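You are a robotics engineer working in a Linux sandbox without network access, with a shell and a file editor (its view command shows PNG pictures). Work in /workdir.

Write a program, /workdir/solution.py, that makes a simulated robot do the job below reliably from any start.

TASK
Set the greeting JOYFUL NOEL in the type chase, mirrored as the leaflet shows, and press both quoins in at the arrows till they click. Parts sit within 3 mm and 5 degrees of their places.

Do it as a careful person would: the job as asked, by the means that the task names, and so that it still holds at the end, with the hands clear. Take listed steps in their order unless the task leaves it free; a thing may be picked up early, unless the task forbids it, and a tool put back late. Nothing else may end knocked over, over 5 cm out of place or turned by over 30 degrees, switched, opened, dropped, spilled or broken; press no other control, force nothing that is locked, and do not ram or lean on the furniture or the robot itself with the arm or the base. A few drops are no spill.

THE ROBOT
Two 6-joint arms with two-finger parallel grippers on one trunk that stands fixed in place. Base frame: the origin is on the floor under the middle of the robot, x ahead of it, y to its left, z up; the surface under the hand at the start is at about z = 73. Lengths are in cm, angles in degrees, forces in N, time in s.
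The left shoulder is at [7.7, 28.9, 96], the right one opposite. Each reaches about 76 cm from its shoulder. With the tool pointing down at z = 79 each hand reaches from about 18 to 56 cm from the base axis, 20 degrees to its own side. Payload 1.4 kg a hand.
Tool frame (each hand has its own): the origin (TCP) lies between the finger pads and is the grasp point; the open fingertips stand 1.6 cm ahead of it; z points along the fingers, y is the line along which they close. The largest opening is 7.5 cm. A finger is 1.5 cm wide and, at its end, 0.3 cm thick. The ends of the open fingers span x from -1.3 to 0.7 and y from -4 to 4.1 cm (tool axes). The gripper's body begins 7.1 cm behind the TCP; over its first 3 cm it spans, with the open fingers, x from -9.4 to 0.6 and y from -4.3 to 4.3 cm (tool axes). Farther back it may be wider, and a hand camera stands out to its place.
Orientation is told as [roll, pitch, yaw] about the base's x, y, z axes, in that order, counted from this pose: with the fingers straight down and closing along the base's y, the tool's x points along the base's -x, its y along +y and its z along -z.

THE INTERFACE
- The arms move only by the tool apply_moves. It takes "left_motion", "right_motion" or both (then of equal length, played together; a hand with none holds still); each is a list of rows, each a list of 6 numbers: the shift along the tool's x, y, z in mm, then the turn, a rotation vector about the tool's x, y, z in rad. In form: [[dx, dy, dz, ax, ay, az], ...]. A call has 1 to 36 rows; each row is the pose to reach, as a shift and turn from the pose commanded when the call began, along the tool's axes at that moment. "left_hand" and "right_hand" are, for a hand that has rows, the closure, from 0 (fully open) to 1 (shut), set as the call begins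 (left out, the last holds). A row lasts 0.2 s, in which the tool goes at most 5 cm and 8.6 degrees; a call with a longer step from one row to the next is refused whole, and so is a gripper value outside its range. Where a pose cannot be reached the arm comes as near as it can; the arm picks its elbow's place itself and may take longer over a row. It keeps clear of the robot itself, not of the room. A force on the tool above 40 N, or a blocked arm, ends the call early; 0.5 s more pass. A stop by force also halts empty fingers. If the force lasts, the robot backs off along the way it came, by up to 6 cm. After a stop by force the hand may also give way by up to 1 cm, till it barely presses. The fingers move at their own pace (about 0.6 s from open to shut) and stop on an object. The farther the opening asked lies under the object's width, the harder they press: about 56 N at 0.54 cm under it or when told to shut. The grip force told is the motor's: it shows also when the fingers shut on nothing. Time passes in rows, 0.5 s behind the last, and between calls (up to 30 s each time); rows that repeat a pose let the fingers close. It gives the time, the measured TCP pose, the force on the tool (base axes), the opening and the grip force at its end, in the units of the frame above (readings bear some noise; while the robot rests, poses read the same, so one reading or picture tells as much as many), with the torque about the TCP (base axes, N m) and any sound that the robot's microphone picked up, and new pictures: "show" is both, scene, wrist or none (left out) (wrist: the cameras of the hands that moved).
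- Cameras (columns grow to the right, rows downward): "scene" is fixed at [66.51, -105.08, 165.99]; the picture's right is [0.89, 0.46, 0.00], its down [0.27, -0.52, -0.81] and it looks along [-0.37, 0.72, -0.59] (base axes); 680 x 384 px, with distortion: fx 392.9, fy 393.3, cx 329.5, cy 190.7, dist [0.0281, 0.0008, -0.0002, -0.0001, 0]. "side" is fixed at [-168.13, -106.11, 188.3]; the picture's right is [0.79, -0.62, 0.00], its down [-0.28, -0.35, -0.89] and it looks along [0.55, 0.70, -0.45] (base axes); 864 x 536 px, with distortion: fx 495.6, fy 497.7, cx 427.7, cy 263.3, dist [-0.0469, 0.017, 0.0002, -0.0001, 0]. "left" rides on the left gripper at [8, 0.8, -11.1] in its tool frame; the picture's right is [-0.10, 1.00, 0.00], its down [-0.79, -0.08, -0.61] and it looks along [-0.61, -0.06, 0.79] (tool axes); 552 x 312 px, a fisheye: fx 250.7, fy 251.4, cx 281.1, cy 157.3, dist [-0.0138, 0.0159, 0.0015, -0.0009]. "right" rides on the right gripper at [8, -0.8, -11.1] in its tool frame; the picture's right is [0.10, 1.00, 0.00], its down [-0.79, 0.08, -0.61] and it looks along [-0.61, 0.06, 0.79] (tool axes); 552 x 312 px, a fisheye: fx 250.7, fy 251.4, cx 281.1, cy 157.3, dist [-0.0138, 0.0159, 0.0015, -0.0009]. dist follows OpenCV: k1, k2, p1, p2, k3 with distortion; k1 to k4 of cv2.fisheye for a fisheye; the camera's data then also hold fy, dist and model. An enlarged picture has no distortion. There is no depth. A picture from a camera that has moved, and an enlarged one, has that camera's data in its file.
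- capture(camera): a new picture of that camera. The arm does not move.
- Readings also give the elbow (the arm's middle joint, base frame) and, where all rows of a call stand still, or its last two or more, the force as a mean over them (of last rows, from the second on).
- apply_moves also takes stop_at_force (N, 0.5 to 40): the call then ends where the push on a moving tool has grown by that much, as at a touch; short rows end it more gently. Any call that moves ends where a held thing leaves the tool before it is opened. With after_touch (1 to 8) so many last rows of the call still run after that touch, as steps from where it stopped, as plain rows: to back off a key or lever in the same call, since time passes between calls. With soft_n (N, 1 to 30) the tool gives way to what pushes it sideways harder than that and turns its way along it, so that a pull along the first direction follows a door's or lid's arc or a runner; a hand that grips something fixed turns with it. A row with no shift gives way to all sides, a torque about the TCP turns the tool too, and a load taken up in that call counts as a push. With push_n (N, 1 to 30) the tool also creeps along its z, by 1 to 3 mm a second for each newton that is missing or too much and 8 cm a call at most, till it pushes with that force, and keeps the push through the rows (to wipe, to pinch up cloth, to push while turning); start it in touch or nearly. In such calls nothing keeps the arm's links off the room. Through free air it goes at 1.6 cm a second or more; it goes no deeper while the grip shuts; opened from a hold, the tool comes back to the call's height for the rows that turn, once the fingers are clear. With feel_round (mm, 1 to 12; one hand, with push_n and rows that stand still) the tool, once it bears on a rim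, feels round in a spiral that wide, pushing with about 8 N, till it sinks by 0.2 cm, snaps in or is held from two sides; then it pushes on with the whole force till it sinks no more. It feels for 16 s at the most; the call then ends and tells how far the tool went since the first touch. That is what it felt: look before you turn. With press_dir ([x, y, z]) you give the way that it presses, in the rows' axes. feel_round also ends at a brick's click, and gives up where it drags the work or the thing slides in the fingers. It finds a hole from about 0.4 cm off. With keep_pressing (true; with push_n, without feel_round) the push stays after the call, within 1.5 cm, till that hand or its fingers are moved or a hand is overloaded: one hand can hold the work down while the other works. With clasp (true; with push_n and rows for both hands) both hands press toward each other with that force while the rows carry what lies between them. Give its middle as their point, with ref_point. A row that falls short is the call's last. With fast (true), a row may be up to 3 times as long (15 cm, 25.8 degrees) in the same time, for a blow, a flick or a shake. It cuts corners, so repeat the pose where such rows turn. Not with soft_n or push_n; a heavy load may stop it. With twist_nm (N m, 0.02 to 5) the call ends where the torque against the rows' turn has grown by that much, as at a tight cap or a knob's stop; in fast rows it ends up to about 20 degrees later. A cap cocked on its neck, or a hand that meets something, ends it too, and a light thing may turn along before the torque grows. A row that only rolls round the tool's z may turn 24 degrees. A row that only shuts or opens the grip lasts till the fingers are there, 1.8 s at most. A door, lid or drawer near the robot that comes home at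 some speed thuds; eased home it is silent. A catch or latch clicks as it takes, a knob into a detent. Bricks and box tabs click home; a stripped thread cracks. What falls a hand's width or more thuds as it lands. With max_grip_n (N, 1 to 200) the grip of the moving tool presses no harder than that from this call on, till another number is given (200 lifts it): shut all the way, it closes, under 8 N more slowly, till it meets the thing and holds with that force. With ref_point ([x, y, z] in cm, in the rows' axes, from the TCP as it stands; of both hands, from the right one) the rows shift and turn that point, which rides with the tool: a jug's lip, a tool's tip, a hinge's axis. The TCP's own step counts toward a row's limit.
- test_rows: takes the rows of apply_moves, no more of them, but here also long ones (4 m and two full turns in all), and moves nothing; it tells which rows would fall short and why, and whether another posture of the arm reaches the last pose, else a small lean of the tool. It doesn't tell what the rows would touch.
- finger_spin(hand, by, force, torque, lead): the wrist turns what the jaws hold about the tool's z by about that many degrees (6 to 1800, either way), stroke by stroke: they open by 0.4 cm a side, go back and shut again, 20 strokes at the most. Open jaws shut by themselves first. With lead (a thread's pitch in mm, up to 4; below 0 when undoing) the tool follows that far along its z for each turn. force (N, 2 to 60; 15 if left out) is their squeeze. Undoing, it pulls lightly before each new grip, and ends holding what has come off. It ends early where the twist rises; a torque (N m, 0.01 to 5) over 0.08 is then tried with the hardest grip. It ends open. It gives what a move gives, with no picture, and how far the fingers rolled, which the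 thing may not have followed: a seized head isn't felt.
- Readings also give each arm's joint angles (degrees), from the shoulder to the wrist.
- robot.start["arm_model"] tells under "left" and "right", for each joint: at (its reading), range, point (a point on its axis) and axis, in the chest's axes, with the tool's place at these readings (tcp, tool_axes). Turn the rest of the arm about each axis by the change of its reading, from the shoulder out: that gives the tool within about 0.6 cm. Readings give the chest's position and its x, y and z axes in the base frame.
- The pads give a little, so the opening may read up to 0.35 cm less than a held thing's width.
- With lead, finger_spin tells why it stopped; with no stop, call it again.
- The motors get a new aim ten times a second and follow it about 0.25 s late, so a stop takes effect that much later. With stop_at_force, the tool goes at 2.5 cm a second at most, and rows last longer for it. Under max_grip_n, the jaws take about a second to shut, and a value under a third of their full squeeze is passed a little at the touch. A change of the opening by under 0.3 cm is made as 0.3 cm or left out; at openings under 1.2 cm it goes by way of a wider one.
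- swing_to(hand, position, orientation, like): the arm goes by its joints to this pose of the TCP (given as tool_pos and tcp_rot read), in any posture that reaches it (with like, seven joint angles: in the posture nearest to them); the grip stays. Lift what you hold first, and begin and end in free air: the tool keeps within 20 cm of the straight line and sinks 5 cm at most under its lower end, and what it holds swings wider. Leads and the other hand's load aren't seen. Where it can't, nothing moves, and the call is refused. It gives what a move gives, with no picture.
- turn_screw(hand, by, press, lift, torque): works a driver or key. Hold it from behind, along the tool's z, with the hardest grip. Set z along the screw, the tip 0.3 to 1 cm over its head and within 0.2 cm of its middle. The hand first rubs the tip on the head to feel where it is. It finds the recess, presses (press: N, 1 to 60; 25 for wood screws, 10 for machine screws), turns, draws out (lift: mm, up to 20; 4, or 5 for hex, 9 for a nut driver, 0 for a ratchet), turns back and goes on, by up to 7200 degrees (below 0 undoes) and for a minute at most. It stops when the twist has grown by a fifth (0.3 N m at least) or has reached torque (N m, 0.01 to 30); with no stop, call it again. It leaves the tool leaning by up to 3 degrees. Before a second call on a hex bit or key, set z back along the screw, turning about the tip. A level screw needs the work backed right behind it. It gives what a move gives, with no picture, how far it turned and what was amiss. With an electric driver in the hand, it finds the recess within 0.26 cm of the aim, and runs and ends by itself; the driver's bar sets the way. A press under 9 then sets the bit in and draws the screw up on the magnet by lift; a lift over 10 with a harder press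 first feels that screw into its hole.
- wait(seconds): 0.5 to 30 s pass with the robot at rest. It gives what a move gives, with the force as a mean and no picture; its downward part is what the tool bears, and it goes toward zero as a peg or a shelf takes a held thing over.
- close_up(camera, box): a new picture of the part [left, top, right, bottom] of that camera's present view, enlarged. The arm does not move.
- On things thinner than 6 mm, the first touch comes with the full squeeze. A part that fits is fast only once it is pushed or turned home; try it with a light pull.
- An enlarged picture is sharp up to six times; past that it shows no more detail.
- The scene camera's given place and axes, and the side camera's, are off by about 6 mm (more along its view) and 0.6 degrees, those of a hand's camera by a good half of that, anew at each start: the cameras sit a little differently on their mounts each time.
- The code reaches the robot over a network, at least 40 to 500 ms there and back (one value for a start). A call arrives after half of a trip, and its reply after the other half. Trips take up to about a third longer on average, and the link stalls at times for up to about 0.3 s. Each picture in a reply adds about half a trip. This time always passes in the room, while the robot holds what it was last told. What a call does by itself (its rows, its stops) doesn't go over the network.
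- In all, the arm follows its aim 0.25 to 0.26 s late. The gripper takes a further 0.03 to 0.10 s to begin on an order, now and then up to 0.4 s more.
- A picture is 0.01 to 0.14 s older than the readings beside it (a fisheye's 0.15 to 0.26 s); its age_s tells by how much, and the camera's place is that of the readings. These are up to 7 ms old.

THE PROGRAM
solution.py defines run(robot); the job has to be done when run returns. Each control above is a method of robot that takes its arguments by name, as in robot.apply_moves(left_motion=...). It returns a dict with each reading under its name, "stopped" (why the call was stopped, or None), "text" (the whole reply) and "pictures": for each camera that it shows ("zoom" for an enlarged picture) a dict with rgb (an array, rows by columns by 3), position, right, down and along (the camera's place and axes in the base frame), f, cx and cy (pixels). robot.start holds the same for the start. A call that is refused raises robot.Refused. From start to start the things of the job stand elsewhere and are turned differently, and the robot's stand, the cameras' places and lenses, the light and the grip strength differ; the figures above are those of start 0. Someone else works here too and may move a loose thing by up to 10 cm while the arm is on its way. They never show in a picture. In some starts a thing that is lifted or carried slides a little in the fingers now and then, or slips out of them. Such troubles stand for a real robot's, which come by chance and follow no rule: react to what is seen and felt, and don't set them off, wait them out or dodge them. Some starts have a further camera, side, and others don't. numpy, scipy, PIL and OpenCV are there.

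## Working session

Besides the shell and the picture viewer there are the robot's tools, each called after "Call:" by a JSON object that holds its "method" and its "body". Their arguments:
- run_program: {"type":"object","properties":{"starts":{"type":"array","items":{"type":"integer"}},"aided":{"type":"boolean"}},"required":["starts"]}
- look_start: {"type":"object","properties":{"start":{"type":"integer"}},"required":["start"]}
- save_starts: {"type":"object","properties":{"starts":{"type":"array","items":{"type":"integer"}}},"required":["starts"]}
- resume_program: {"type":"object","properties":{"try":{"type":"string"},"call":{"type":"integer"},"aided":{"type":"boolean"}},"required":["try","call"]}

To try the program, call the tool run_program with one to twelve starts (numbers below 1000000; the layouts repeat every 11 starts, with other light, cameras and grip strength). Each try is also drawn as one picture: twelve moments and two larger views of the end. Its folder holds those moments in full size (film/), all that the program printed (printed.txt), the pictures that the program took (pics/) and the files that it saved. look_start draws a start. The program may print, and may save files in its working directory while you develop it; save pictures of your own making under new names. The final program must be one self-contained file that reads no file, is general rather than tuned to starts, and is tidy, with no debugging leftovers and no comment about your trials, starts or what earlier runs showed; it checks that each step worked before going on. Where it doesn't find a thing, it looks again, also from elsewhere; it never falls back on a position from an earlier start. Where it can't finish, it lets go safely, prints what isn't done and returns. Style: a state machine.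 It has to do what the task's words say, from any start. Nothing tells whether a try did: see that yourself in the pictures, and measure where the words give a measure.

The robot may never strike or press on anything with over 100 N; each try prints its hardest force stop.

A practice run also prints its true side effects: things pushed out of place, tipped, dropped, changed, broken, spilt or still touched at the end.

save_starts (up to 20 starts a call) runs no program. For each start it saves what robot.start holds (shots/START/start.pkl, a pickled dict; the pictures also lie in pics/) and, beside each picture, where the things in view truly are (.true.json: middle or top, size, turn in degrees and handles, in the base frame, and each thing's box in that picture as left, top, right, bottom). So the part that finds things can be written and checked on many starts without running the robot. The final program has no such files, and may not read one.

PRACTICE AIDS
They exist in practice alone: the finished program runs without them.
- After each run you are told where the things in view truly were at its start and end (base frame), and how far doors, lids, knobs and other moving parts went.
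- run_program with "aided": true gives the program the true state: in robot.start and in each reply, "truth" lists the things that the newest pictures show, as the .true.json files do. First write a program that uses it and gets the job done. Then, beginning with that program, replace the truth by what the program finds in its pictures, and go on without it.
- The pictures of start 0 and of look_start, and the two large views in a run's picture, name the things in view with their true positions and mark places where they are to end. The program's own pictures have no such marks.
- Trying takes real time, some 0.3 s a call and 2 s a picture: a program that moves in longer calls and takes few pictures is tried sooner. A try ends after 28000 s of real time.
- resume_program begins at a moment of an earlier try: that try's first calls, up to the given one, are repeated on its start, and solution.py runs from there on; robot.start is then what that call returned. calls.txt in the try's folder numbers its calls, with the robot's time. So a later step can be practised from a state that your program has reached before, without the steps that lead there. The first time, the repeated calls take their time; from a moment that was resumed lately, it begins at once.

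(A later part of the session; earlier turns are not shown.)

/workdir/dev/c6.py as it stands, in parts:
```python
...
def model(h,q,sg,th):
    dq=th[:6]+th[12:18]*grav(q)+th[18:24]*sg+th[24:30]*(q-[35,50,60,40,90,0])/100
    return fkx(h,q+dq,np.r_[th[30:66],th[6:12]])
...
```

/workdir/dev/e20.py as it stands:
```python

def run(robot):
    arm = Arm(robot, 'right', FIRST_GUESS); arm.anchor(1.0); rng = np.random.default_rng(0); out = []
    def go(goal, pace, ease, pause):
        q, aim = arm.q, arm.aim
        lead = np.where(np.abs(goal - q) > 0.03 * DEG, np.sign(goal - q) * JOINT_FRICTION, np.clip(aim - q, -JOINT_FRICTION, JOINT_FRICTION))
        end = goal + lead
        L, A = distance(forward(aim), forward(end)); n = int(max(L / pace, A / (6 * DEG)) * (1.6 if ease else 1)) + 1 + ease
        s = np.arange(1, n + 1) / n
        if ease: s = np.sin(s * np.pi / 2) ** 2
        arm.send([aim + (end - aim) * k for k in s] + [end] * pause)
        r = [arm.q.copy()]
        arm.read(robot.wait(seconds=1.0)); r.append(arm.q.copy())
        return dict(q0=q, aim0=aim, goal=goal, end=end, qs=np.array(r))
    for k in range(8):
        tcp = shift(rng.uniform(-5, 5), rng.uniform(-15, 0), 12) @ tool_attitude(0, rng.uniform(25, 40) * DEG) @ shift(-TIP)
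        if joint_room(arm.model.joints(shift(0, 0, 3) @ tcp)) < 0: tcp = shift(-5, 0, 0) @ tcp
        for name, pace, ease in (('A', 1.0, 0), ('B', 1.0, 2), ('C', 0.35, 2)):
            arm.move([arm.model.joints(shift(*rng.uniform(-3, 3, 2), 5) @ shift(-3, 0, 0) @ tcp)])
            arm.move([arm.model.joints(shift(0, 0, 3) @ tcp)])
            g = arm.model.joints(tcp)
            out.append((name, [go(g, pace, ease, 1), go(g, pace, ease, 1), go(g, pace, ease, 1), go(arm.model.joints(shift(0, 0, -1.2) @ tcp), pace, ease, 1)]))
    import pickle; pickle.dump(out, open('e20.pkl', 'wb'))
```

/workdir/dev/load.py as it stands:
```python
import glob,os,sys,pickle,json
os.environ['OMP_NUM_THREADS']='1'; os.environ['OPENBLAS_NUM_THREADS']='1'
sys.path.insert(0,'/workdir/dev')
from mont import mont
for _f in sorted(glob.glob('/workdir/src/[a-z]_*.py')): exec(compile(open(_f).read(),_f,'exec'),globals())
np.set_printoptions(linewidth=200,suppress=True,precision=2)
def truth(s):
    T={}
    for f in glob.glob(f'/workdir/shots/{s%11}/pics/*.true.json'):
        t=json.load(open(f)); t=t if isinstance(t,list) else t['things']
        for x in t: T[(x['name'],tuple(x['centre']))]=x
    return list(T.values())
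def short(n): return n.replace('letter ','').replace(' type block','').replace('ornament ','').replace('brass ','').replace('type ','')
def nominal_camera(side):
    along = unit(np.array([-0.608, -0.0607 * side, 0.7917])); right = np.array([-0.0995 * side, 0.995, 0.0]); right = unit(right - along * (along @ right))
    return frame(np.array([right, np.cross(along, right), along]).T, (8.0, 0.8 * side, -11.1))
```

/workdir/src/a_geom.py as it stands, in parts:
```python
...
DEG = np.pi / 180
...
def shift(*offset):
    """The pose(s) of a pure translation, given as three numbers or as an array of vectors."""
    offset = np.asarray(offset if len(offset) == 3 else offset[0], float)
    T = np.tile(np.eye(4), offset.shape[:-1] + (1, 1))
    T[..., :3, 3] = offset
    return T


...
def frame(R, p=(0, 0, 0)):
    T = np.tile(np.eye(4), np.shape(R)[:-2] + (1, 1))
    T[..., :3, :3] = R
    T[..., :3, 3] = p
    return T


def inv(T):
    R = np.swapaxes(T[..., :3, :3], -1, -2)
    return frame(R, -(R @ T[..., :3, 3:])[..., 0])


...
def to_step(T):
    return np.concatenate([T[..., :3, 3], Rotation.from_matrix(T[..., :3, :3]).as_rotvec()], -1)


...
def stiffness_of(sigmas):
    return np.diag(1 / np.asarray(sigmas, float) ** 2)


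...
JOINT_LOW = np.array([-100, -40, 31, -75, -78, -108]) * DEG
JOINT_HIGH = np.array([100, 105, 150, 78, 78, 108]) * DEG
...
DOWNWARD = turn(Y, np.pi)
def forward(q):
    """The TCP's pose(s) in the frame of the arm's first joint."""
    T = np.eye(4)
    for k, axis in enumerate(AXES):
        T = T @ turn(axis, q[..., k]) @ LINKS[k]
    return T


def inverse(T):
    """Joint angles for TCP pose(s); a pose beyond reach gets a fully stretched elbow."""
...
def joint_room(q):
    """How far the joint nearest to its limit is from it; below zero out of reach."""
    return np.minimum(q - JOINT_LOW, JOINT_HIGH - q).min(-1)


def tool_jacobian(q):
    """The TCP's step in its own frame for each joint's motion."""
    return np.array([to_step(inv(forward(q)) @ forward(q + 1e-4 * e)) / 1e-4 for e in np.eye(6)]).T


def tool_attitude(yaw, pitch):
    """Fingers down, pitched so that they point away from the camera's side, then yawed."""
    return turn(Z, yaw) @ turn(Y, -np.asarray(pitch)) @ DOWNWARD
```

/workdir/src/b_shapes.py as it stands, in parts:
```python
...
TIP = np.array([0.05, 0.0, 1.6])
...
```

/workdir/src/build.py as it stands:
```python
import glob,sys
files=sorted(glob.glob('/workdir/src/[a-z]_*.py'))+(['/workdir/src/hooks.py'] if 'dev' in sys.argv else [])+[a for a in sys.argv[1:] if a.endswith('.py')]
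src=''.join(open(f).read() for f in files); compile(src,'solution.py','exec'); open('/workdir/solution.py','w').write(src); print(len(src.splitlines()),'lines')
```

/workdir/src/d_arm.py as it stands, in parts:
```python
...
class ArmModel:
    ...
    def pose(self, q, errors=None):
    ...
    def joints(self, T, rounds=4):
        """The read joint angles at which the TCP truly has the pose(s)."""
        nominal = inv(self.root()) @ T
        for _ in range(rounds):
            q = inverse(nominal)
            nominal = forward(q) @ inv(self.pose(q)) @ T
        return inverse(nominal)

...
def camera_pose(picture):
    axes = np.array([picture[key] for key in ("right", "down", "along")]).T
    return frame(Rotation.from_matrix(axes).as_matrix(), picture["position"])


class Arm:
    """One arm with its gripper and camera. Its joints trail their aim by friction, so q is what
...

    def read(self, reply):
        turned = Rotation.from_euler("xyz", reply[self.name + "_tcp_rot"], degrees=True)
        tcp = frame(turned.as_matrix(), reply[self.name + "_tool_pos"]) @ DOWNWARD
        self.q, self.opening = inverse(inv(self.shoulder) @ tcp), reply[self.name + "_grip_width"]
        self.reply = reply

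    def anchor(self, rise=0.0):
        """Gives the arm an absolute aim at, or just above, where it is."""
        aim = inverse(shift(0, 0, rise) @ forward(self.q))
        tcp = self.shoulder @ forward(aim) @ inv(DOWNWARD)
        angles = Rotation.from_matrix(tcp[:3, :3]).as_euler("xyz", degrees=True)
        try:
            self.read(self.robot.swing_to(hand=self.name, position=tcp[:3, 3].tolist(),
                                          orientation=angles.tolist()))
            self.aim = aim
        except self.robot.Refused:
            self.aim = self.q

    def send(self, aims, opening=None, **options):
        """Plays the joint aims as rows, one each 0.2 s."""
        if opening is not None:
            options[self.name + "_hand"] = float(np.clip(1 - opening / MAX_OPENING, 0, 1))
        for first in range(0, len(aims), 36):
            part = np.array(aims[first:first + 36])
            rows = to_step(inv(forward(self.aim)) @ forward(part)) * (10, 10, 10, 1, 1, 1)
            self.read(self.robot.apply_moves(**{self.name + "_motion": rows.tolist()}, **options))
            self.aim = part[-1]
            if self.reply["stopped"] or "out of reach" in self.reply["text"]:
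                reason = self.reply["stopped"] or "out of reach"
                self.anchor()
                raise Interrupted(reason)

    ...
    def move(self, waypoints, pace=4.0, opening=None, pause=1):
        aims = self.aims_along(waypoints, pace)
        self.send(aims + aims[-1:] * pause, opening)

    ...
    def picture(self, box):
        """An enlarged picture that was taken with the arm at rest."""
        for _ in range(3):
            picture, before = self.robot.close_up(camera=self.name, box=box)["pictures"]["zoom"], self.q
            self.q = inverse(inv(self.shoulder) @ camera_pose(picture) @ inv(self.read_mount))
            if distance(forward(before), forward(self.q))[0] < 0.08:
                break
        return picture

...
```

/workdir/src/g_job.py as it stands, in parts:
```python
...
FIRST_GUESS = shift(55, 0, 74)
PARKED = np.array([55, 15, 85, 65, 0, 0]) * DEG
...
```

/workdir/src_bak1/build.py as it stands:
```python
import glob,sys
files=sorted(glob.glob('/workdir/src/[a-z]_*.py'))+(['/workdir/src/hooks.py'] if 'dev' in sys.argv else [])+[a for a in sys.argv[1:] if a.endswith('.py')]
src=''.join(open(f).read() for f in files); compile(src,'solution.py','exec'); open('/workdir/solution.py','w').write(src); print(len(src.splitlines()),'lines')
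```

```bash
cd /workdir; python - <<'E'
s=open('src/d_arm.py').read()
old=s[s.index("    def read(self"):s.index("    def anchor(")]
new='''    def read(self, reply):
        turned = Rotation.from_euler("xyz", reply[self.name + "_tcp_rot"], degrees=True)
        tcp = inv(self.shoulder) @ frame(turned.as_matrix(), reply[self.name + "_tool_pos"]) @ DOWNWARD
        q = inverse(tcp)
        q[1:4] = np.array(reply[self.name + "_joint angles"])[[1, 3, 4]] * DEG
        self.q, self.opening = blend(q, 0.04 * DEG, tcp), reply[self.name + "_grip_width"]
        self.reply = reply

'''
s=s.replace(old,new)
s=s.replace("""            self.q = inverse(inv(self.shoulder) @ camera_pose(picture) @ inv(self.read_mount))
""","""            self.q = blend(before, 0.1 * DEG, inv(self.shoulder) @ camera_pose(picture) @ inv(self.read_mount))
""")
open('src/d_arm.py','w').write(s)
s=open('src/a_geom.py').read()
s=s.replace('''def tool_attitude(''','''def blend(q, doubt, tcp):
    """The joint angles that best fit both these rough ones and a reading of the TCP's pose."""
    J = tool_jacobian(q)
    weighted = J.T @ stiffness_of([0.01] * 3 + [0.05 * DEG] * 3)
    return q + np.linalg.solve(weighted @ J + np.eye(6) / doubt ** 2, weighted @ to_step(inv(forward(q)) @ tcp))


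def tool_attitude(''')
open('src/a_geom.py','w').write(s)
s=open('dev/e20.py').read()
s=s.replace("for k in range(8):","for k in range(10):").replace("(('A', 1.0, 0), ('B', 1.0, 2), ('C', 0.35, 2))","(('A', 1.0, 0), ('C', 0.4, 2))").replace("rng.uniform(-5, 5)","rng.uniform(-9, 3)")
s=s.replace("if joint_room(arm.model.joints(shift(0, 0, 3) @ tcp)) < 0","while joint_room(arm.model.joints(shift(0, 0, 5) @ tcp)) < 0").replace("shift(-5, 0, 0) @ tcp","shift(-2, 0, 0) @ tcp")
s=s.replace("arm.read(robot.wait(seconds=1.0)); r","arm.read(robot.wait(seconds=0.5)); r")
open('dev/e20.py','w').write(s)
E
python src/build.py dev/e20.py
```

```text
1788 lines
```

Call:
{"method": "run_program", "body": {"starts": [0,5]}}

```text
start 0: the program crashed; ended at 109 s after 73 calls; force stops 0; side effects: none; picture: runs/015_start0/film.png
truly, at the start (base frame, cm): letter j type block middle [55.9, 11.5, 75.1], turned 15.0 degrees; letter o type block middle [66.3, -7.5, 75.1], turned -19.0 degrees; letter y type block middle [44.9, 13.9, 75.1], turned -12.0 degrees; letter f type block middle [39.0, -23.2, 74.9], turned -116.0 degrees; letter u type block middle [52.2, -22.5, 75.1], turned -54.0 degrees; letter l type block middle [65.5, 16.6, 75.1], turned 4.0 degrees; star type block middle [64.1, -22.3, 75.1], turned -122.0 degrees; letter n type block middle [38.8, 8.2, 74.8], turned 98.0 degrees; letter o type block middle [65.5, 1.5, 75.1], turned 7.0 degrees; letter e type block middle [43.9, 0.2, 75.1], turned 120.0 degrees; letter l type block middle [44.6, -30.1, 75.1], turned 0.0 degrees; star type block middle [42.3, -5.4, 75.1], turned -138.0 degrees; ornament rule middle [56.7, 24.5, 75.1], turned -22.0 degrees; brass quoin middle [58.1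, -27.9, 74.7], turned 53.0 degrees; brass quoin middle [65.3, -34.1, 74.7], turned -22.0 degrees; type chase middle [54.7, -7.0, 74.7], turned -90.0 degrees
truly, at the end (base frame, cm): letter j type block middle [55.9, 11.5, 75.1], turned 15.0 degrees; letter o type block middle [66.3, -7.5, 75.1], turned -19.0 degrees; letter y type block middle [44.9, 13.9, 75.1], turned -12.0 degrees; letter f type block middle [39.0, -23.2, 74.9], turned -116.0 degrees; letter u type block middle [52.2, -22.5, 75.1], turned -54.0 degrees; letter l type block middle [65.5, 16.6, 75.1], turned 4.0 degrees; star type block middle [64.1, -22.3, 75.1], turned -122.0 degrees; letter n type block middle [38.8, 8.2, 74.8], turned 98.0 degrees; letter o type block middle [65.5, 1.5, 75.1], turned 7.0 degrees; letter e type block middle [43.9, 0.2, 75.1], turned 120.0 degrees; letter l type block middle [44.6, -30.1, 75.1], turned 0.0 degrees; star type block middle [42.3, -5.4, 75.1], turned -138.0 degrees; ornament rule middle [56.7, 24.5, 75.1], turned -22.0 degrees; brass quoin middle [58.1, -27.9, 74.7], turned 53.0 degrees; brass quoin middle [65.3, -34.1, 74.7], turned -22.0 degrees; type chase middle [54.7, -7.0, 74.7], turned -90.0 degrees
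Traceback (most recent call last):
  File "solution.py", line 1784, in run
    arm.move([arm.model.joints(shift(*rng.uniform(-3, 3, 2), 5) @ shift(-3, 0, 0) @ tcp)])
    ~~~~~~~~^^^^^^^^^^^^^^^^^^^^^^^^^^^^^^^^^^^^^^^^^^^^^^^^^^^^^^^^^^^^^^^^^^^^^^^^^^^^^^
  File "solution.py", line 920, in move
    self.send(aims + aims[-1:] * pause, opening)
    ~~~~~~~~~^^^^^^^^^^^^^^^^^^^^^^^^^^^^^^^^^^^
  File "solution.py", line 903, in send
    raise Interrupted(reason)
<run_path>.Interrupted: out of reach

start 5: the program crashed; ended at 94 s after 63 calls; force stops 0; side effects: none; picture: runs/015_start5/film.png
truly, at the start (base frame, cm): letter j type block middle [40.6, 14.1, 75.1], turned -154.0 degrees; letter o type block middle [40.8, -29.2, 75.1], turned -5.0 degrees; letter y type block middle [41.9, -1.0, 75.1], turned -34.0 degrees; letter f type block middle [39.9, -13.0, 75.1], turned 58.0 degrees; letter u type block middle [67.2, -29.4, 75.1], turned -4.0 degrees; letter l type block middle [41.6, -21.5, 75.1], turned 82.0 degrees; star type block middle [55.6, -36.2, 75.1], turned -77.0 degrees; letter n type block middle [40.4, 22.1, 75.1], turned -177.0 degrees; letter o type block middle [40.2, -36.7, 75.1], turned -96.0 degrees; letter e type block middle [42.8, 5.8, 75.1], turned 13.0 degrees; letter l type block middle [67.5, -36.5, 75.1], turned 148.0 degrees; star type block middle [52.2, 23.1, 75.1], turned -86.0 degrees; ornament rule middle [62.6, 13.5, 75.1], turned 62.0 degrees; brass quoin middle [65.0, -21.7, 74.7], turned 165.0 degrees; brass quoin middle [60.6, -39.8, 74.4], turned -90.0 degrees; type chase middle [54.7, -7.0, 74.7], turned -90.0 degrees
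truly, at the end (base frame, cm): letter j type block middle [40.6, 14.1, 75.1], turned -154.0 degrees; letter o type block middle [40.8, -29.2, 75.1], turned -5.0 degrees; letter y type block middle [41.9, -1.0, 75.1], turned -34.0 degrees; letter f type block middle [39.9, -13.0, 75.1], turned 58.0 degrees; letter u type block middle [67.2, -29.4, 75.1], turned -4.0 degrees; letter l type block middle [41.6, -21.5, 75.1], turned 82.0 degrees; star type block middle [55.6, -36.2, 75.1], turned -77.0 degrees; letter n type block middle [40.4, 22.1, 75.1], turned -177.0 degrees; letter o type block middle [40.2, -36.7, 75.1], turned -96.0 degrees; letter e type block middle [42.8, 5.8, 75.1], turned 13.0 degrees; letter l type block middle [67.5, -36.5, 75.1], turned 148.0 degrees; star type block middle [52.2, 23.1, 75.1], turned -86.0 degrees; ornament rule middle [62.6, 13.5, 75.1], turned 62.0 degrees; brass quoin middle [65.0, -21.7, 74.7], turned 165.0 degrees; brass quoin middle [60.6, -39.8, 74.4], turned -90.0 degrees; type chase middle [54.7, -7.0, 74.7], turned -90.0 degrees
Traceback (most recent call last):
  File "solution.py", line 1784, in run
    arm.move([arm.model.joints(shift(*rng.uniform(-3, 3, 2), 5) @ shift(-3, 0, 0) @ tcp)])
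    ~~~~~~~~^^^^^^^^^^^^^^^^^^^^^^^^^^^^^^^^^^^^^^^^^^^^^^^^^^^^^^^^^^^^^^^^^^^^^^^^^^^^^^
  File "solution.py", line 920, in move
    self.send(aims + aims[-1:] * pause, opening)
    ~~~~~~~~~^^^^^^^^^^^^^^^^^^^^^^^^^^^^^^^^^^^
  File "solution.py", line 903, in send
    raise Interrupted(reason)
<run_path>.Interrupted: out of reach
```

```bash
cd /workdir; cat > dev/t3.py <<'E'
exec(open('/workdir/dev/lib.py').read())
for run in sorted(glob.glob('runs/015_start*/e20.pkl')):
  D=pickle.load(open(run,'rb'))
  for name in 'AC':
    for k in range(4):
        R=[d[k] for n,d in D if n==name]
        e=np.array([[(forward(q)[:3,3]-forward(r['goal'])[:3,3])*10 for q in r['qs']] for r in R])
        print(name,k,'rms mm',np.sqrt((e[:,0]**2).mean(0)),np.sqrt((e[:,1]**2).mean(0)),'mean',e[:,1].mean(0))
  R=[r for n,d in D for r in d]
  dq=np.array([r['qs'][1]-r['q0'] for r in R])/DEG; lag=np.array([r['end']-r['qs'][1] for r in R])/DEG
  for k in range(6):
      print('q%d'%(k+1),' '.join('%s: %.2f(%.2f) n%d'%(nm,lag[m,k].mean(),lag[m,k].std(),m.sum()) for nm,m in (('--',dq[:,k]<-.5),('-',(dq[:,k]<-.08)&(dq[:,k]>-.5)),('0',abs(dq[:,k])<.08),('+',(dq[:,k]>.08)&(dq[:,k]<.5)),('++',dq[:,k]>.5)) if m.any()))
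for n,d in D[:3]:
    print(n,d[0]['goal']/DEG)
    for r in d: print('   want',(r['goal']-r['q0'])/DEG,'aim moved',(r['end']-r['aim0'])/DEG,'lag',(r['end']-r['qs'][1])/DEG)
E
python dev/t3.py
```

```text
Traceback (most recent call last):
  File "/workdir/dev/t3.py", line 13, in <module>
    for n,d in D[:3]:
               ^
NameError: name 'D' is not defined
```

```bash
cd /workdir; python - <<'E'
s=open('src/d_arm.py').read()
s=s.replace("            part = np.array(aims[first:first + 36])\n","            part = np.clip(aims[first:first + 36], JOINT_LOW - 1.5 * DEG, JOINT_HIGH + 2.5 * DEG)\n")
open('src/d_arm.py','w').write(s)
E
python src/build.py dev/e20.py; sed -i 's/015_start/016_start/' dev/t3.py
```

```text
1788 lines
```

Call:
{"method": "run_program", "body": {"starts": [0,5]}}

```text
start 0: the program crashed; ended at 107 s after 73 calls; force stops 0; side effects: none; picture: runs/016_start0/film.png
truly, at the start (base frame, cm): letter j type block middle [55.9, 11.5, 75.1], turned 15.0 degrees; letter o type block middle [66.3, -7.5, 75.1], turned -19.0 degrees; letter y type block middle [44.9, 13.9, 75.1], turned -12.0 degrees; letter f type block middle [39.0, -23.2, 74.9], turned -116.0 degrees; letter u type block middle [52.2, -22.5, 75.1], turned -54.0 degrees; letter l type block middle [65.5, 16.6, 75.1], turned 4.0 degrees; star type block middle [64.1, -22.3, 75.1], turned -122.0 degrees; letter n type block middle [38.8, 8.2, 74.8], turned 98.0 degrees; letter o type block middle [65.5, 1.5, 75.1], turned 7.0 degrees; letter e type block middle [43.9, 0.2, 75.1], turned 120.0 degrees; letter l type block middle [44.6, -30.1, 75.1], turned 0.0 degrees; star type block middle [42.3, -5.4, 75.1], turned -138.0 degrees; ornament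 rule middle [56.7, 24.5, 75.1], turned -22.0 degrees; brass quoin middle [58.1, -27.9, 74.7], turned 53.0 degrees; brass quoin middle [65.3, -34.1, 74.7], turned -22.0 degrees; type chase middle [54.7, -7.0, 74.7], turned -90.0 degrees
truly, at the end (base frame, cm): letter j type block middle [55.9, 11.5, 75.1], turned 15.0 degrees; letter o type block middle [66.3, -7.5, 75.1], turned -19.0 degrees; letter y type block middle [44.9, 13.9, 75.1], turned -12.0 degrees; letter f type block middle [39.0, -23.2, 74.9], turned -116.0 degrees; letter u type block middle [52.2, -22.5, 75.1], turned -54.0 degrees; letter l type block middle [65.5, 16.6, 75.1], turned 4.0 degrees; star type block middle [64.1, -22.3, 75.1], turned -122.0 degrees; letter n type block middle [38.8, 8.2, 74.8], turned 98.0 degrees; letter o type block middle [65.5, 1.5, 75.1], turned 7.0 degrees; letter e type block middle [43.9, 0.2, 75.1], turned 120.0 degrees; letter l type block middle [44.6, -30.1, 75.1], turned 0.0 degrees; star type block middle [42.3, -5.4, 75.1], turned -138.0 degrees; ornament rule middle [56.7, 24.5, 75.1], turned -22.0 degrees; brass quoin middle [58.1, -27.9, 74.7], turned 53.0 degrees; brass quoin middle [65.3, -34.1, 74.7], turned -22.0 degrees; type chase middle [54.7, -7.0, 74.7], turned -90.0 degrees
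Traceback (most recent call last):
  File "solution.py", line 1784, in run
    arm.move([arm.model.joints(shift(*rng.uniform(-3, 3, 2), 5) @ shift(-3, 0, 0) @ tcp)])
    ~~~~~~~~^^^^^^^^^^^^^^^^^^^^^^^^^^^^^^^^^^^^^^^^^^^^^^^^^^^^^^^^^^^^^^^^^^^^^^^^^^^^^^
  File "solution.py", line 920, in move
    self.send(aims + aims[-1:] * pause, opening)
    ~~~~~~~~~^^^^^^^^^^^^^^^^^^^^^^^^^^^^^^^^^^^
  File "solution.py", line 903, in send
    raise Interrupted(reason)
<run_path>.Interrupted: out of reach

start 5: the program crashed; ended at 95 s after 63 calls; force stops 0; side effects: none; picture: runs/016_start5/film.png
truly, at the start (base frame, cm): letter j type block middle [40.6, 14.1, 75.1], turned -154.0 degrees; letter o type block middle [40.8, -29.2, 75.1], turned -5.0 degrees; letter y type block middle [41.9, -1.0, 75.1], turned -34.0 degrees; letter f type block middle [39.9, -13.0, 75.1], turned 58.0 degrees; letter u type block middle [67.2, -29.4, 75.1], turned -4.0 degrees; letter l type block middle [41.6, -21.5, 75.1], turned 82.0 degrees; star type block middle [55.6, -36.2, 75.1], turned -77.0 degrees; letter n type block middle [40.4, 22.1, 75.1], turned -177.0 degrees; letter o type block middle [40.2, -36.7, 75.1], turned -96.0 degrees; letter e type block middle [42.8, 5.8, 75.1], turned 13.0 degrees; letter l type block middle [67.5, -36.5, 75.1], turned 148.0 degrees; star type block middle [52.2, 23.1, 75.1], turned -86.0 degrees; ornament rule middle [62.6, 13.5, 75.1], turned 62.0 degrees; brass quoin middle [65.0, -21.7, 74.7], turned 165.0 degrees; brass quoin middle [60.6, -39.8, 74.4], turned -90.0 degrees; type chase middle [54.7, -7.0, 74.7], turned -90.0 degrees
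truly, at the end (base frame, cm): letter j type block middle [40.6, 14.1, 75.1], turned -154.0 degrees; letter o type block middle [40.8, -29.2, 75.1], turned -5.0 degrees; letter y type block middle [41.9, -1.0, 75.1], turned -34.0 degrees; letter f type block middle [39.9, -13.0, 75.1], turned 58.0 degrees; letter u type block middle [67.2, -29.4, 75.1], turned -4.0 degrees; letter l type block middle [41.6, -21.5, 75.1], turned 82.0 degrees; star type block middle [55.6, -36.2, 75.1], turned -77.0 degrees; letter n type block middle [40.4, 22.1, 75.1], turned -177.0 degrees; letter o type block middle [40.2, -36.7, 75.1], turned -96.0 degrees; letter e type block middle [42.8, 5.8, 75.1], turned 13.0 degrees; letter l type block middle [67.5, -36.5, 75.1], turned 148.0 degrees; star type block middle [52.2, 23.1, 75.1], turned -86.0 degrees; ornament rule middle [62.6, 13.5, 75.1], turned 62.0 degrees; brass quoin middle [65.0, -21.7, 74.7], turned 165.0 degrees; brass quoin middle [60.6, -39.8, 74.4], turned -90.0 degrees; type chase middle [54.7, -7.0, 74.7], turned -90.0 degrees
Traceback (most recent call last):
  File "solution.py", line 1784, in run
    arm.move([arm.model.joints(shift(*rng.uniform(-3, 3, 2), 5) @ shift(-3, 0, 0) @ tcp)])
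    ~~~~~~~~^^^^^^^^^^^^^^^^^^^^^^^^^^^^^^^^^^^^^^^^^^^^^^^^^^^^^^^^^^^^^^^^^^^^^^^^^^^^^^
  File "solution.py", line 920, in move
    self.send(aims + aims[-1:] * pause, opening)
    ~~~~~~~~~^^^^^^^^^^^^^^^^^^^^^^^^^^^^^^^^^^^
  File "solution.py", line 903, in send
    raise Interrupted(reason)
<run_path>.Interrupted: out of reach
```

```bash
cd /workdir; python dev/t3.py
```

```text
Traceback (most recent call last):
  File "/workdir/dev/t3.py", line 13, in <module>
    for n,d in D[:3]:
               ^
NameError: name 'D' is not defined
```

```bash
cd /workdir; cat >> dev/e20.py <<'E'
_s = Arm.send
def send(arm, aims, *a, **k):
    q0 = arm.aim
    try: _s(arm, aims, *a, **k)
    except Interrupted:
        with open('trace.txt', 'a') as f: print(np.round(q0 / DEG, 1), np.round(np.array(aims) / DEG, 1), np.round(arm.q / DEG, 1), TEXT[0], file=f)
TEXT = ['']
_a = Arm.anchor
def anchor(arm, *a):
    TEXT[0] = arm.reply['text']; _a(arm, *a)
Arm.anchor = anchor
E
python src/build.py dev/e20.py; sed -i 's/016_start/017_start/' dev/t3.py
```

```text
1799 lines
```

Call:
{"method": "run_program", "body": {"starts": [0]}}

```text
start 0: the program crashed; ended at 110 s after 73 calls; force stops 0; side effects: none; picture: runs/017_start0/film.png
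truly, at the start (base frame, cm): letter j type block middle [55.9, 11.5, 75.1], turned 15.0 degrees; letter o type block middle [66.3, -7.5, 75.1], turned -19.0 degrees; letter y type block middle [44.9, 13.9, 75.1], turned -12.0 degrees; letter f type block middle [39.0, -23.2, 74.9], turned -116.0 degrees; letter u type block middle [52.2, -22.5, 75.1], turned -54.0 degrees; letter l type block middle [65.5, 16.6, 75.1], turned 4.0 degrees; star type block middle [64.1, -22.3, 75.1], turned -122.0 degrees; letter n type block middle [38.8, 8.2, 74.8], turned 98.0 degrees; letter o type block middle [65.5, 1.5, 75.1], turned 7.0 degrees; letter e type block middle [43.9, 0.2, 75.1], turned 120.0 degrees; letter l type block middle [44.6, -30.1, 75.1], turned 0.0 degrees; star type block middle [42.3, -5.4, 75.1], turned -138.0 degrees; ornament rule middle [56.7, 24.5, 75.1], turned -22.0 degrees; brass quoin middle [58.1, -27.9, 74.7], turned 53.0 degrees; brass quoin middle [65.3, -34.1, 74.7], turned -22.0 degrees; type chase middle [54.7, -7.0, 74.7], turned -90.0 degrees
truly, at the end (base frame, cm): letter j type block middle [55.9, 11.5, 75.1], turned 15.0 degrees; letter o type block middle [66.3, -7.5, 75.1], turned -19.0 degrees; letter y type block middle [44.9, 13.9, 75.1], turned -12.0 degrees; letter f type block middle [39.0, -23.2, 74.9], turned -116.0 degrees; letter u type block middle [52.2, -22.5, 75.1], turned -54.0 degrees; letter l type block middle [65.5, 16.6, 75.1], turned 4.0 degrees; star type block middle [64.1, -22.3, 75.1], turned -122.0 degrees; letter n type block middle [38.8, 8.2, 74.8], turned 98.0 degrees; letter o type block middle [65.5, 1.5, 75.1], turned 7.0 degrees; letter e type block middle [43.9, 0.2, 75.1], turned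 120.0 degrees; letter l type block middle [44.6, -30.1, 75.1], turned 0.0 degrees; star type block middle [42.3, -5.4, 75.1], turned -138.0 degrees; ornament rule middle [56.7, 24.5, 75.1], turned -22.0 degrees; brass quoin middle [58.1, -27.9, 74.7], turned 53.0 degrees; brass quoin middle [65.3, -34.1, 74.7], turned -22.0 degrees; type chase middle [54.7, -7.0, 74.7], turned -90.0 degrees
Traceback (most recent call last):
  File "solution.py", line 1784, in run
    arm.move([arm.model.joints(shift(*rng.uniform(-3, 3, 2), 5) @ shift(-3, 0, 0) @ tcp)])
    ~~~~~~~~^^^^^^^^^^^^^^^^^^^^^^^^^^^^^^^^^^^^^^^^^^^^^^^^^^^^^^^^^^^^^^^^^^^^^^^^^^^^^^
  File "solution.py", line 920, in move
    self.send(aims + aims[-1:] * pause, opening)
    ~~~~~~~~~^^^^^^^^^^^^^^^^^^^^^^^^^^^^^^^^^^^
  File "solution.py", line 903, in send
    raise Interrupted(reason)
<run_path>.Interrupted: out of reach
```

```bash
cd /workdir; python dev/t3.py; grep -v -E "^(left|chest)" runs/017_start0/trace.txt | head -50
```

```text
Traceback (most recent call last):
  File "/workdir/dev/t3.py", line 13, in <module>
    for n,d in D[:3]:
               ^
NameError: name 'D' is not defined
grep: runs/017_start0/trace.txt: No such file or directory
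```

```bash
cd /workdir; cat > dev/t4.py <<'E'
exec(open('/workdir/dev/lib.py').read())
class R: start=pickle.load(open('/workdir/shots/0/start.pkl','rb'))
arm=Arm(R,'right',FIRST_GUESS); rng=np.random.default_rng(0)
for k in range(5):
    tcp = shift(rng.uniform(-9, 3), rng.uniform(-15, 0), 12) @ tool_attitude(0, rng.uniform(25, 40) * DEG) @ shift(-TIP)
    while joint_room(arm.model.joints(shift(0, 0, 5) @ tcp)) < 0: tcp = shift(-2, 0, 0) @ tcp
    for n in 'AC': print(k,n,arm.model.joints(shift(*rng.uniform(-3, 3, 2), 5) @ shift(-3, 0, 0) @ tcp)/DEG, arm.model.joints(tcp)/DEG)
print(R.start['arm_model']['right'])
E
python dev/t4.py | cut -c1-1500
```

```text
0 A [28.96 30.28 79.42 47.54 12.08 26.52] [23.55 42.67 70.85 42.76  9.95 21.46]
0 C [24.51 41.03 62.21 53.19 10.33 22.35] [23.55 42.67 70.85 42.76  9.95 21.46]
1 A [27.02 30.41 84.33 29.43 16.62 21.61] [29.66 38.75 82.48 23.6  18.15 23.86]
1 C [27.08 31.11 83.25 29.82 16.66 21.67] [29.66 38.75 82.48 23.6  18.15 23.86]
2 A [23.26 24.26 93.13 27.   14.06 18.73] [23.29 33.89 90.27 20.24 14.07 18.75]
2 C [21.54 21.47 97.14 25.43 13.05 17.29] [23.29 33.89 90.27 20.24 14.07 18.75]
3 A [36.94 23.05 92.83 35.14 20.01 31.72] [35.83 30.88 93.02 26.78 19.47 30.69]
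3 C [38.85 32.21 79.08 40.37 20.93 33.51] [35.83 30.88 93.02 26.78 19.47 30.69]
4 A [30.98 29.9  83.25 35.56 17.32 26.1 ] [30.97 42.28 74.69 31.74 17.31 26.09]
4 C [32.18 37.   71.97 40.07 17.94 27.18] [30.97 42.28 74.69 31.74 17.31 26.09]
{'at': [-38.19, 23.92, 0.0, 80.82, 74.72, 90.5, -38.11], 'range': [[-148.0, 173.0], [-88.0, 118.0], [0.0, 0.0], [2.0, 175.0], [-88.0, 88.0], [2.0, 178.0], [-118.0, 118.0]], 'point': [[6.0, -30.0, -4.09], [7.57, -31.23, 0.0], [7.57, -31.23, 0.0], [15.99, -37.85, 24.13], [35.81, -53.45, 23.7], [38.97, -55.93, 16.34], [35.87, -53.54, 12.77]], 'axis': [[0.0, 0.0, 1.0], [0.6183, 0.786, 0.0], [0.0, 0.0, 0.0], [0.6183, 0.786, 0.0], [0.6183, 0.786, 0.0], [-0.7859, 0.6182, -0.0094], [0.002, -0.0127, -0.9999]], 'slides': [False, False, False, False, False, False, False], 'tcp': [31.5, -53.7, -0.34], 'tool_axes': [[-1.0, 0.0014, -0.0021], [0.0014, 0.9999, -0.0127], [0.002, -0.0127, -0.9999]]}
```

```bash
cd /workdir; python - <<'E'
s=open('dev/e20.py').read().split("_s = Arm.send")[0]
s=s.replace("def run(robot):\n","def run(robot):\n    left = Arm(robot, 'left', FIRST_GUESS); left.anchor(1.0); left.move([PARKED])\n")
open('dev/e20.py','w').write(s)
E
python src/build.py dev/e20.py; sed -i 's/017_start/018_start/' dev/t3.py
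```

```text
1789 lines
```

Call:
{"method": "run_program", "body": {"starts": [0,5]}}

```text
start 0: the program ran to its end; ended at 310 s after 203 calls; force stops 0; side effects: none; picture: runs/018_start0/film.png
truly, at the start (base frame, cm): letter j type block middle [55.9, 11.5, 75.1], turned 15.0 degrees; letter o type block middle [66.3, -7.5, 75.1], turned -19.0 degrees; letter y type block middle [44.9, 13.9, 75.1], turned -12.0 degrees; letter f type block middle [39.0, -23.2, 74.9], turned -116.0 degrees; letter u type block middle [52.2, -22.5, 75.1], turned -54.0 degrees; letter l type block middle [65.5, 16.6, 75.1], turned 4.0 degrees; star type block middle [64.1, -22.3, 75.1], turned -122.0 degrees; letter n type block middle [38.8, 8.2, 74.8], turned 98.0 degrees; letter o type block middle [65.5, 1.5, 75.1], turned 7.0 degrees; letter e type block middle [43.9, 0.2, 75.1], turned 120.0 degrees; letter l type block middle [44.6, -30.1, 75.1], turned 0.0 degrees; star type block middle [42.3, -5.4, 75.1], turned -138.0 degrees; ornament rule middle [56.7, 24.5, 75.1], turned -22.0 degrees; brass quoin middle [58.1, -27.9, 74.7], turned 53.0 degrees; brass quoin middle [65.3, -34.1, 74.7], turned -22.0 degrees; type chase middle [54.7, -7.0, 74.7], turned -90.0 degrees
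truly, at the end (base frame, cm): letter j type block middle [55.9, 11.5, 75.1], turned 15.0 degrees; letter o type block middle [66.3, -7.5, 75.1], turned -19.0 degrees; letter y type block middle [44.9, 13.9, 75.1], turned -12.0 degrees; letter f type block middle [39.0, -23.2, 74.9], turned -116.0 degrees; letter u type block middle [52.2, -22.5, 75.1], turned -54.0 degrees; letter l type block middle [65.5, 16.6, 75.1], turned 4.0 degrees; star type block middle [64.1, -22.3, 75.1], turned -122.0 degrees; letter n type block middle [38.8, 8.2, 74.8], turned 98.0 degrees; letter o type block middle [65.5, 1.5, 75.1], turned 7.0 degrees; letter e type block middle [43.9, 0.2, 75.1], turned 120.0 degrees; letter l type block middle [44.6, -30.1, 75.1], turned 0.0 degrees; star type block middle [42.3, -5.4, 75.1], turned -138.0 degrees; ornament rule middle [56.7, 24.5, 75.1], turned -22.0 degrees; brass quoin middle [58.1, -27.9, 74.7], turned 53.0 degrees; brass quoin middle [65.3, -34.1, 74.7], turned -22.0 degrees; type chase middle [54.7, -7.0, 74.7], turned -90.0 degrees

start 5: the program ran to its end; ended at 303 s after 203 calls; force stops 0; side effects: none; picture: runs/018_start5/film.png
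truly, at the start (base frame, cm): letter j type block middle [40.6, 14.1, 75.1], turned -154.0 degrees; letter o type block middle [40.8, -29.2, 75.1], turned -5.0 degrees; letter y type block middle [41.9, -1.0, 75.1], turned -34.0 degrees; letter f type block middle [39.9, -13.0, 75.1], turned 58.0 degrees; letter u type block middle [67.2, -29.4, 75.1], turned -4.0 degrees; letter l type block middle [41.6, -21.5, 75.1], turned 82.0 degrees; star type block middle [55.6, -36.2, 75.1], turned -77.0 degrees; letter n type block middle [40.4, 22.1, 75.1], turned -177.0 degrees; letter o type block middle [40.2, -36.7, 75.1], turned -96.0 degrees; letter e type block middle [42.8, 5.8, 75.1], turned 13.0 degrees; letter l type block middle [67.5, -36.5, 75.1], turned 148.0 degrees; star type block middle [52.2, 23.1, 75.1], turned -86.0 degrees; ornament rule middle [62.6, 13.5, 75.1], turned 62.0 degrees; brass quoin middle [65.0, -21.7, 74.7], turned 165.0 degrees; brass quoin middle [60.6, -39.8, 74.4], turned -90.0 degrees; type chase middle [54.7, -7.0, 74.7], turned -90.0 degrees
truly, at the end (base frame, cm): letter j type block middle [40.6, 14.1, 75.1], turned -154.0 degrees; letter o type block middle [40.8, -29.2, 75.1], turned -5.0 degrees; letter y type block middle [41.9, -1.0, 75.1], turned -34.0 degrees; letter f type block middle [39.9, -13.0, 75.1], turned 58.0 degrees; letter u type block middle [67.2, -29.4, 75.1], turned -4.0 degrees; letter l type block middle [41.6, -21.5, 75.1], turned 82.0 degrees; star type block middle [55.6, -36.2, 75.1], turned -77.0 degrees; letter n type block middle [40.4, 22.1, 75.1], turned -177.0 degrees; letter o type block middle [40.2, -36.7, 75.1], turned -96.0 degrees; letter e type block middle [42.8, 5.8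, 75.1], turned 13.0 degrees; letter l type block middle [67.5, -36.5, 75.1], turned 148.0 degrees; star type block middle [52.2, 23.1, 75.1], turned -86.0 degrees; ornament rule middle [62.6, 13.5, 75.1], turned 62.0 degrees; brass quoin middle [65.0, -21.7, 74.7], turned 165.0 degrees; brass quoin middle [60.6, -39.8, 74.4], turned -90.0 degrees; type chase middle [54.7, -7.0, 74.7], turned -90.0 degrees
```

```bash
cd /workdir; python dev/t3.py
```

```text
A 0 rms mm [1.53 1.21 2.6 ] [1.62 1.02 2.77] mean [-1.46 -0.66 -2.6 ]
A 1 rms mm [1.14 1.4  1.93] [1.13 1.39 1.88] mean [0.5  0.52 1.  ]
A 2 rms mm [0.59 1.45 1.1 ] [0.6  1.48 1.03] mean [-0.17 -0.73 -0.52]
A 3 rms mm [1.85 1.22 2.01] [1.83 1.22 2.09] mean [-1.55 -0.34 -1.86]
C 0 rms mm [1.08 1.46 2.45] [1.09 1.48 2.48] mean [-0.91 -1.12 -1.97]
C 1 rms mm [1.   1.35 1.94] [0.99 1.38 1.96] mean [-0.09  0.3  -0.13]
C 2 rms mm [1.13 1.07 1.54] [1.16 1.1  1.54] mean [-0.46 -0.19  0.15]
C 3 rms mm [1.1  1.58 2.16] [1.08 1.55 2.25] mean [-0.7  -0.74 -2.03]
q1 --: -0.14(0.00) n1 -: -0.10(0.06) n35 0: -0.04(0.18) n6 +: 0.11(0.07) n38
q2 -: -0.37(0.13) n20 0: -0.11(0.50) n9 +: 0.38(0.18) n18 ++: 0.40(0.16) n33
q3 --: -0.06(0.30) n20 -: -0.20(0.11) n2 0: -0.44(0.00) n1 +: 0.25(0.40) n7 ++: 0.03(0.31) n50
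q4 --: -0.14(0.29) n49 -: -0.24(0.18) n8 0: -0.45(0.04) n2 +: -0.06(0.44) n8 ++: -0.08(0.26) n13
q5 --: 0.00(0.08) n5 -: -0.13(0.11) n29 0: 0.01(0.34) n16 +: 0.15(0.16) n22 ++: -0.03(0.05) n8
q6 --: 0.11(0.09) n2 -: -0.00(0.14) n26 0: 0.14(0.21) n17 +: 0.12(0.09) n34 ++: 0.08(0.00) n1
A 0 rms mm [1.11 1.17 2.23] [1.18 1.16 2.19] mean [-1.07 -0.67 -2.02]
A 1 rms mm [1.12 1.2  1.56] [1.08 1.19 1.51] mean [ 0.04  0.19 -0.16]
A 2 rms mm [0.89 1.32 1.51] [0.89 1.34 1.47] mean [-0.43  0.08 -0.03]
A 3 rms mm [1.08 1.03 1.29] [1.09 1.06 1.34] mean [-0.83 -0.47 -1.2 ]
C 0 rms mm [0.96 1.22 2.61] [0.91 1.22 2.6 ] mean [-0.73 -0.65 -2.14]
C 1 rms mm [1.22 1.16 2.13] [1.22 1.18 2.19] mean [-0.3   0.52  0.12]
C 2 rms mm [0.96 1.34 1.29] [0.97 1.4  1.32] mean [ 0.14 -0.16 -0.2 ]
C 3 rms mm [1.45 0.77 2.1 ] [1.45 0.79 2.11] mean [-1.37 -0.02 -2.03]
q1 -: -0.12(0.06) n39 0: 0.00(0.16) n2 +: 0.09(0.05) n39
q2 --: -0.46(0.00) n1 -: -0.43(0.14) n20 0: -0.49(0.04) n6 +: 0.35(0.21) n18 ++: 0.44(0.16) n35
q3 --: 0.04(0.26) n16 -: -0.38(0.20) n8 +: 0.35(0.13) n6 ++: 0.04(0.26) n50
q4 --: -0.09(0.24) n51 -: -0.27(0.13) n7 +: 0.16(0.34) n7 ++: -0.15(0.21) n15
q5 --: 0.02(0.05) n5 -: -0.13(0.12) n25 0: 0.08(0.35) n13 +: 0.17(0.12) n34 ++: -0.05(0.01) n3
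q6 -: -0.12(0.08) n26 0: 0.05(0.19) n27 +: 0.09(0.09) n27
A [23.51 42.66 70.87 42.74  9.93 21.42]
   want [ 0.2   0.95  5.41 -6.1   0.25  0.14] aim moved [ 0.44  0.93  6.12 -6.87  0.56  0.4 ] lag [ 0.14  0.54 -0.24  0.19  0.38  0.22]
   want [-0.08  0.09 -0.66  0.52  0.1   0.02] aim moved [-0.44  0.   -0.84  0.66  0.    0.  ] lag [-0.16  0.06  0.06 -0.14 -0.07  0.01]
   want [ 0.06 -0.39  0.48 -0.47 -0.35 -0.19] aim moved [ 0.44 -0.9   0.84 -0.66 -0.56 -0.4 ] lag [ 0.09 -0.73  0.58 -0.42  0.05 -0.17]
   want [-0.13  0.3   1.93 -2.44  0.33  0.03] aim moved [-0.44  1.48  1.77 -2.35  0.56  0.03] lag [-0.11  0.28  0.43 -0.56  0.2  -0.05]
C [23.51 42.66 70.87 42.74  9.93 21.42]
   want [ 0.05  1.13  4.82 -5.99  0.24  0.23] aim moved [ 0.44  0.93  5.28 -6.21  0.56  0.4 ] lag [ 0.07  0.09  0.95 -0.92  0.41  0.08]
   want [-0.15 -0.36  0.53 -0.59  0.13 -0.12] aim moved [-0.44 -0.9   0.    0.    0.   -0.4 ] lag [-0.14 -0.59  0.17 -0.22  0.11 -0.17]
   want [ 0.08 -0.14 -0.25  0.11 -0.17  0.03] aim moved [ 0.44  0.   -0.84  0.66 -0.56  0.03] lag [-0.05 -0.32 -0.38  0.18 -0.35 -0.05]
   want [-0.27  0.71  1.81 -2.51 -0.07  0.12] aim moved [-0.44  1.48  2.61 -3.01 -0.    0.37] lag [-0.2   0.34 -0.06 -0.06 -0.05 -0.  ]
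A [29.62 38.74 82.51 23.58 18.13 23.83]
   want [ 0.07  1.75  4.1  -5.33  0.01  0.07] aim moved [ 0.    1.78  4.92 -5.86 -0.   -0.  ] lag [ 0.09  0.49  0.11 -0.16  0.18  0.15]
   want [-0.13  0.04 -0.31  0.17 -0.1  -0.05] aim moved [-0.44  0.   -0.84  0.66 -0.56 -0.4 ] lag [-0.18  0.25 -0.06 -0.1  -0.39 -0.24]
   want [ 0.04 -0.2   0.36 -0.43 -0.11 -0.04] aim moved [ 0.44 -0.9   0.84 -0.66  0.    0.  ] lag [ 0.04 -0.56  0.32 -0.05 -0.39 -0.17]
   want [-0.18  0.78  1.27 -1.98 -0.11  0.03] aim moved [-0.44  1.79  1.37 -2.26  0.    0.4 ] lag [-0.19  0.25  0.4  -0.29 -0.13  0.09]
```

```bash
cd /workdir; cat > dev/t4.py <<'E'
exec(open('/workdir/dev/lib.py').read())
R=[(k,r) for run in sorted(glob.glob('runs/018_start*/e20.pkl')) for n,d in pickle.load(open(run,'rb')) for k,r in enumerate(d)]
for ks in ((0,),(3,),(1,2)):
    S=[r for k,r in R if k in ks]
    e=np.array([r['qs'][1]-r['goal'] for r in S])/DEG
    print(ks,'mean',e.mean(0),'std',e.std(0)); print(np.corrcoef(e.T))
    c=np.array([to_step(inv(forward(r['goal']))@forward(r['qs'][1])) for r in S])*[10,10,10,57,57,57]; print('tool frame std',c.std(0))
    print('rest noise',np.array([r['qs'][1]-r['qs'][0] for r in S]).std(0)/DEG)
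E
python dev/t4.py
```

```text
(0,) mean [-0.02  0.03  0.39 -0.2  -0.01 -0.02] std [0.11 0.18 0.28 0.29 0.17 0.12]
[[ 1.    0.17 -0.33  0.35  0.19  0.15]
 [ 0.17  1.   -0.63  0.52  0.22  0.1 ]
 [-0.33 -0.63  1.   -0.88 -0.21 -0.44]
 [ 0.35  0.52 -0.88  1.    0.12  0.33]
 [ 0.19  0.22 -0.21  0.12  1.    0.17]
 [ 0.15  0.1  -0.44  0.33  0.17  1.  ]]
tool frame std [0.93 0.96 1.06 0.18 0.18 0.15]
rest noise [0.04 0.02 0.03 0.02 0.02 0.02]
(3,) mean [ 0.02 -0.01  0.38 -0.2   0.    0.01] std [0.13 0.18 0.3  0.28 0.19 0.14]
[[ 1.   -0.13  0.13 -0.05  0.01  0.12]
 [-0.13  1.   -0.84  0.73 -0.1   0.12]
 [ 0.13 -0.84  1.   -0.92  0.02  0.13]
 [-0.05  0.73 -0.92  1.   -0.11 -0.02]
 [ 0.01 -0.1   0.02 -0.11  1.   -0.01]
 [ 0.12  0.12  0.13 -0.02 -0.01  1.  ]]
tool frame std [0.99 1.12 0.74 0.18 0.19 0.16]
rest noise [0.02 0.02 0.03 0.03 0.03 0.02]
(1, 2) mean [ 0.01  0.03 -0.08  0.1  -0.01 -0.03] std [0.13 0.15 0.41 0.35 0.19 0.13]
[[ 1.    0.3  -0.34  0.34  0.26  0.09]
 [ 0.3   1.   -0.56  0.45 -0.02  0.13]
 [-0.34 -0.56  1.   -0.79  0.13 -0.09]
 [ 0.34  0.45 -0.79  1.   -0.07  0.23]
 [ 0.26 -0.02  0.13 -0.07  1.    0.08]
 [ 0.09  0.13 -0.09  0.23  0.08  1.  ]]
tool frame std [1.53 1.31 1.18 0.21 0.22 0.17]
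rest noise [0.03 0.03 0.02 0.01 0.03 0.02]
```

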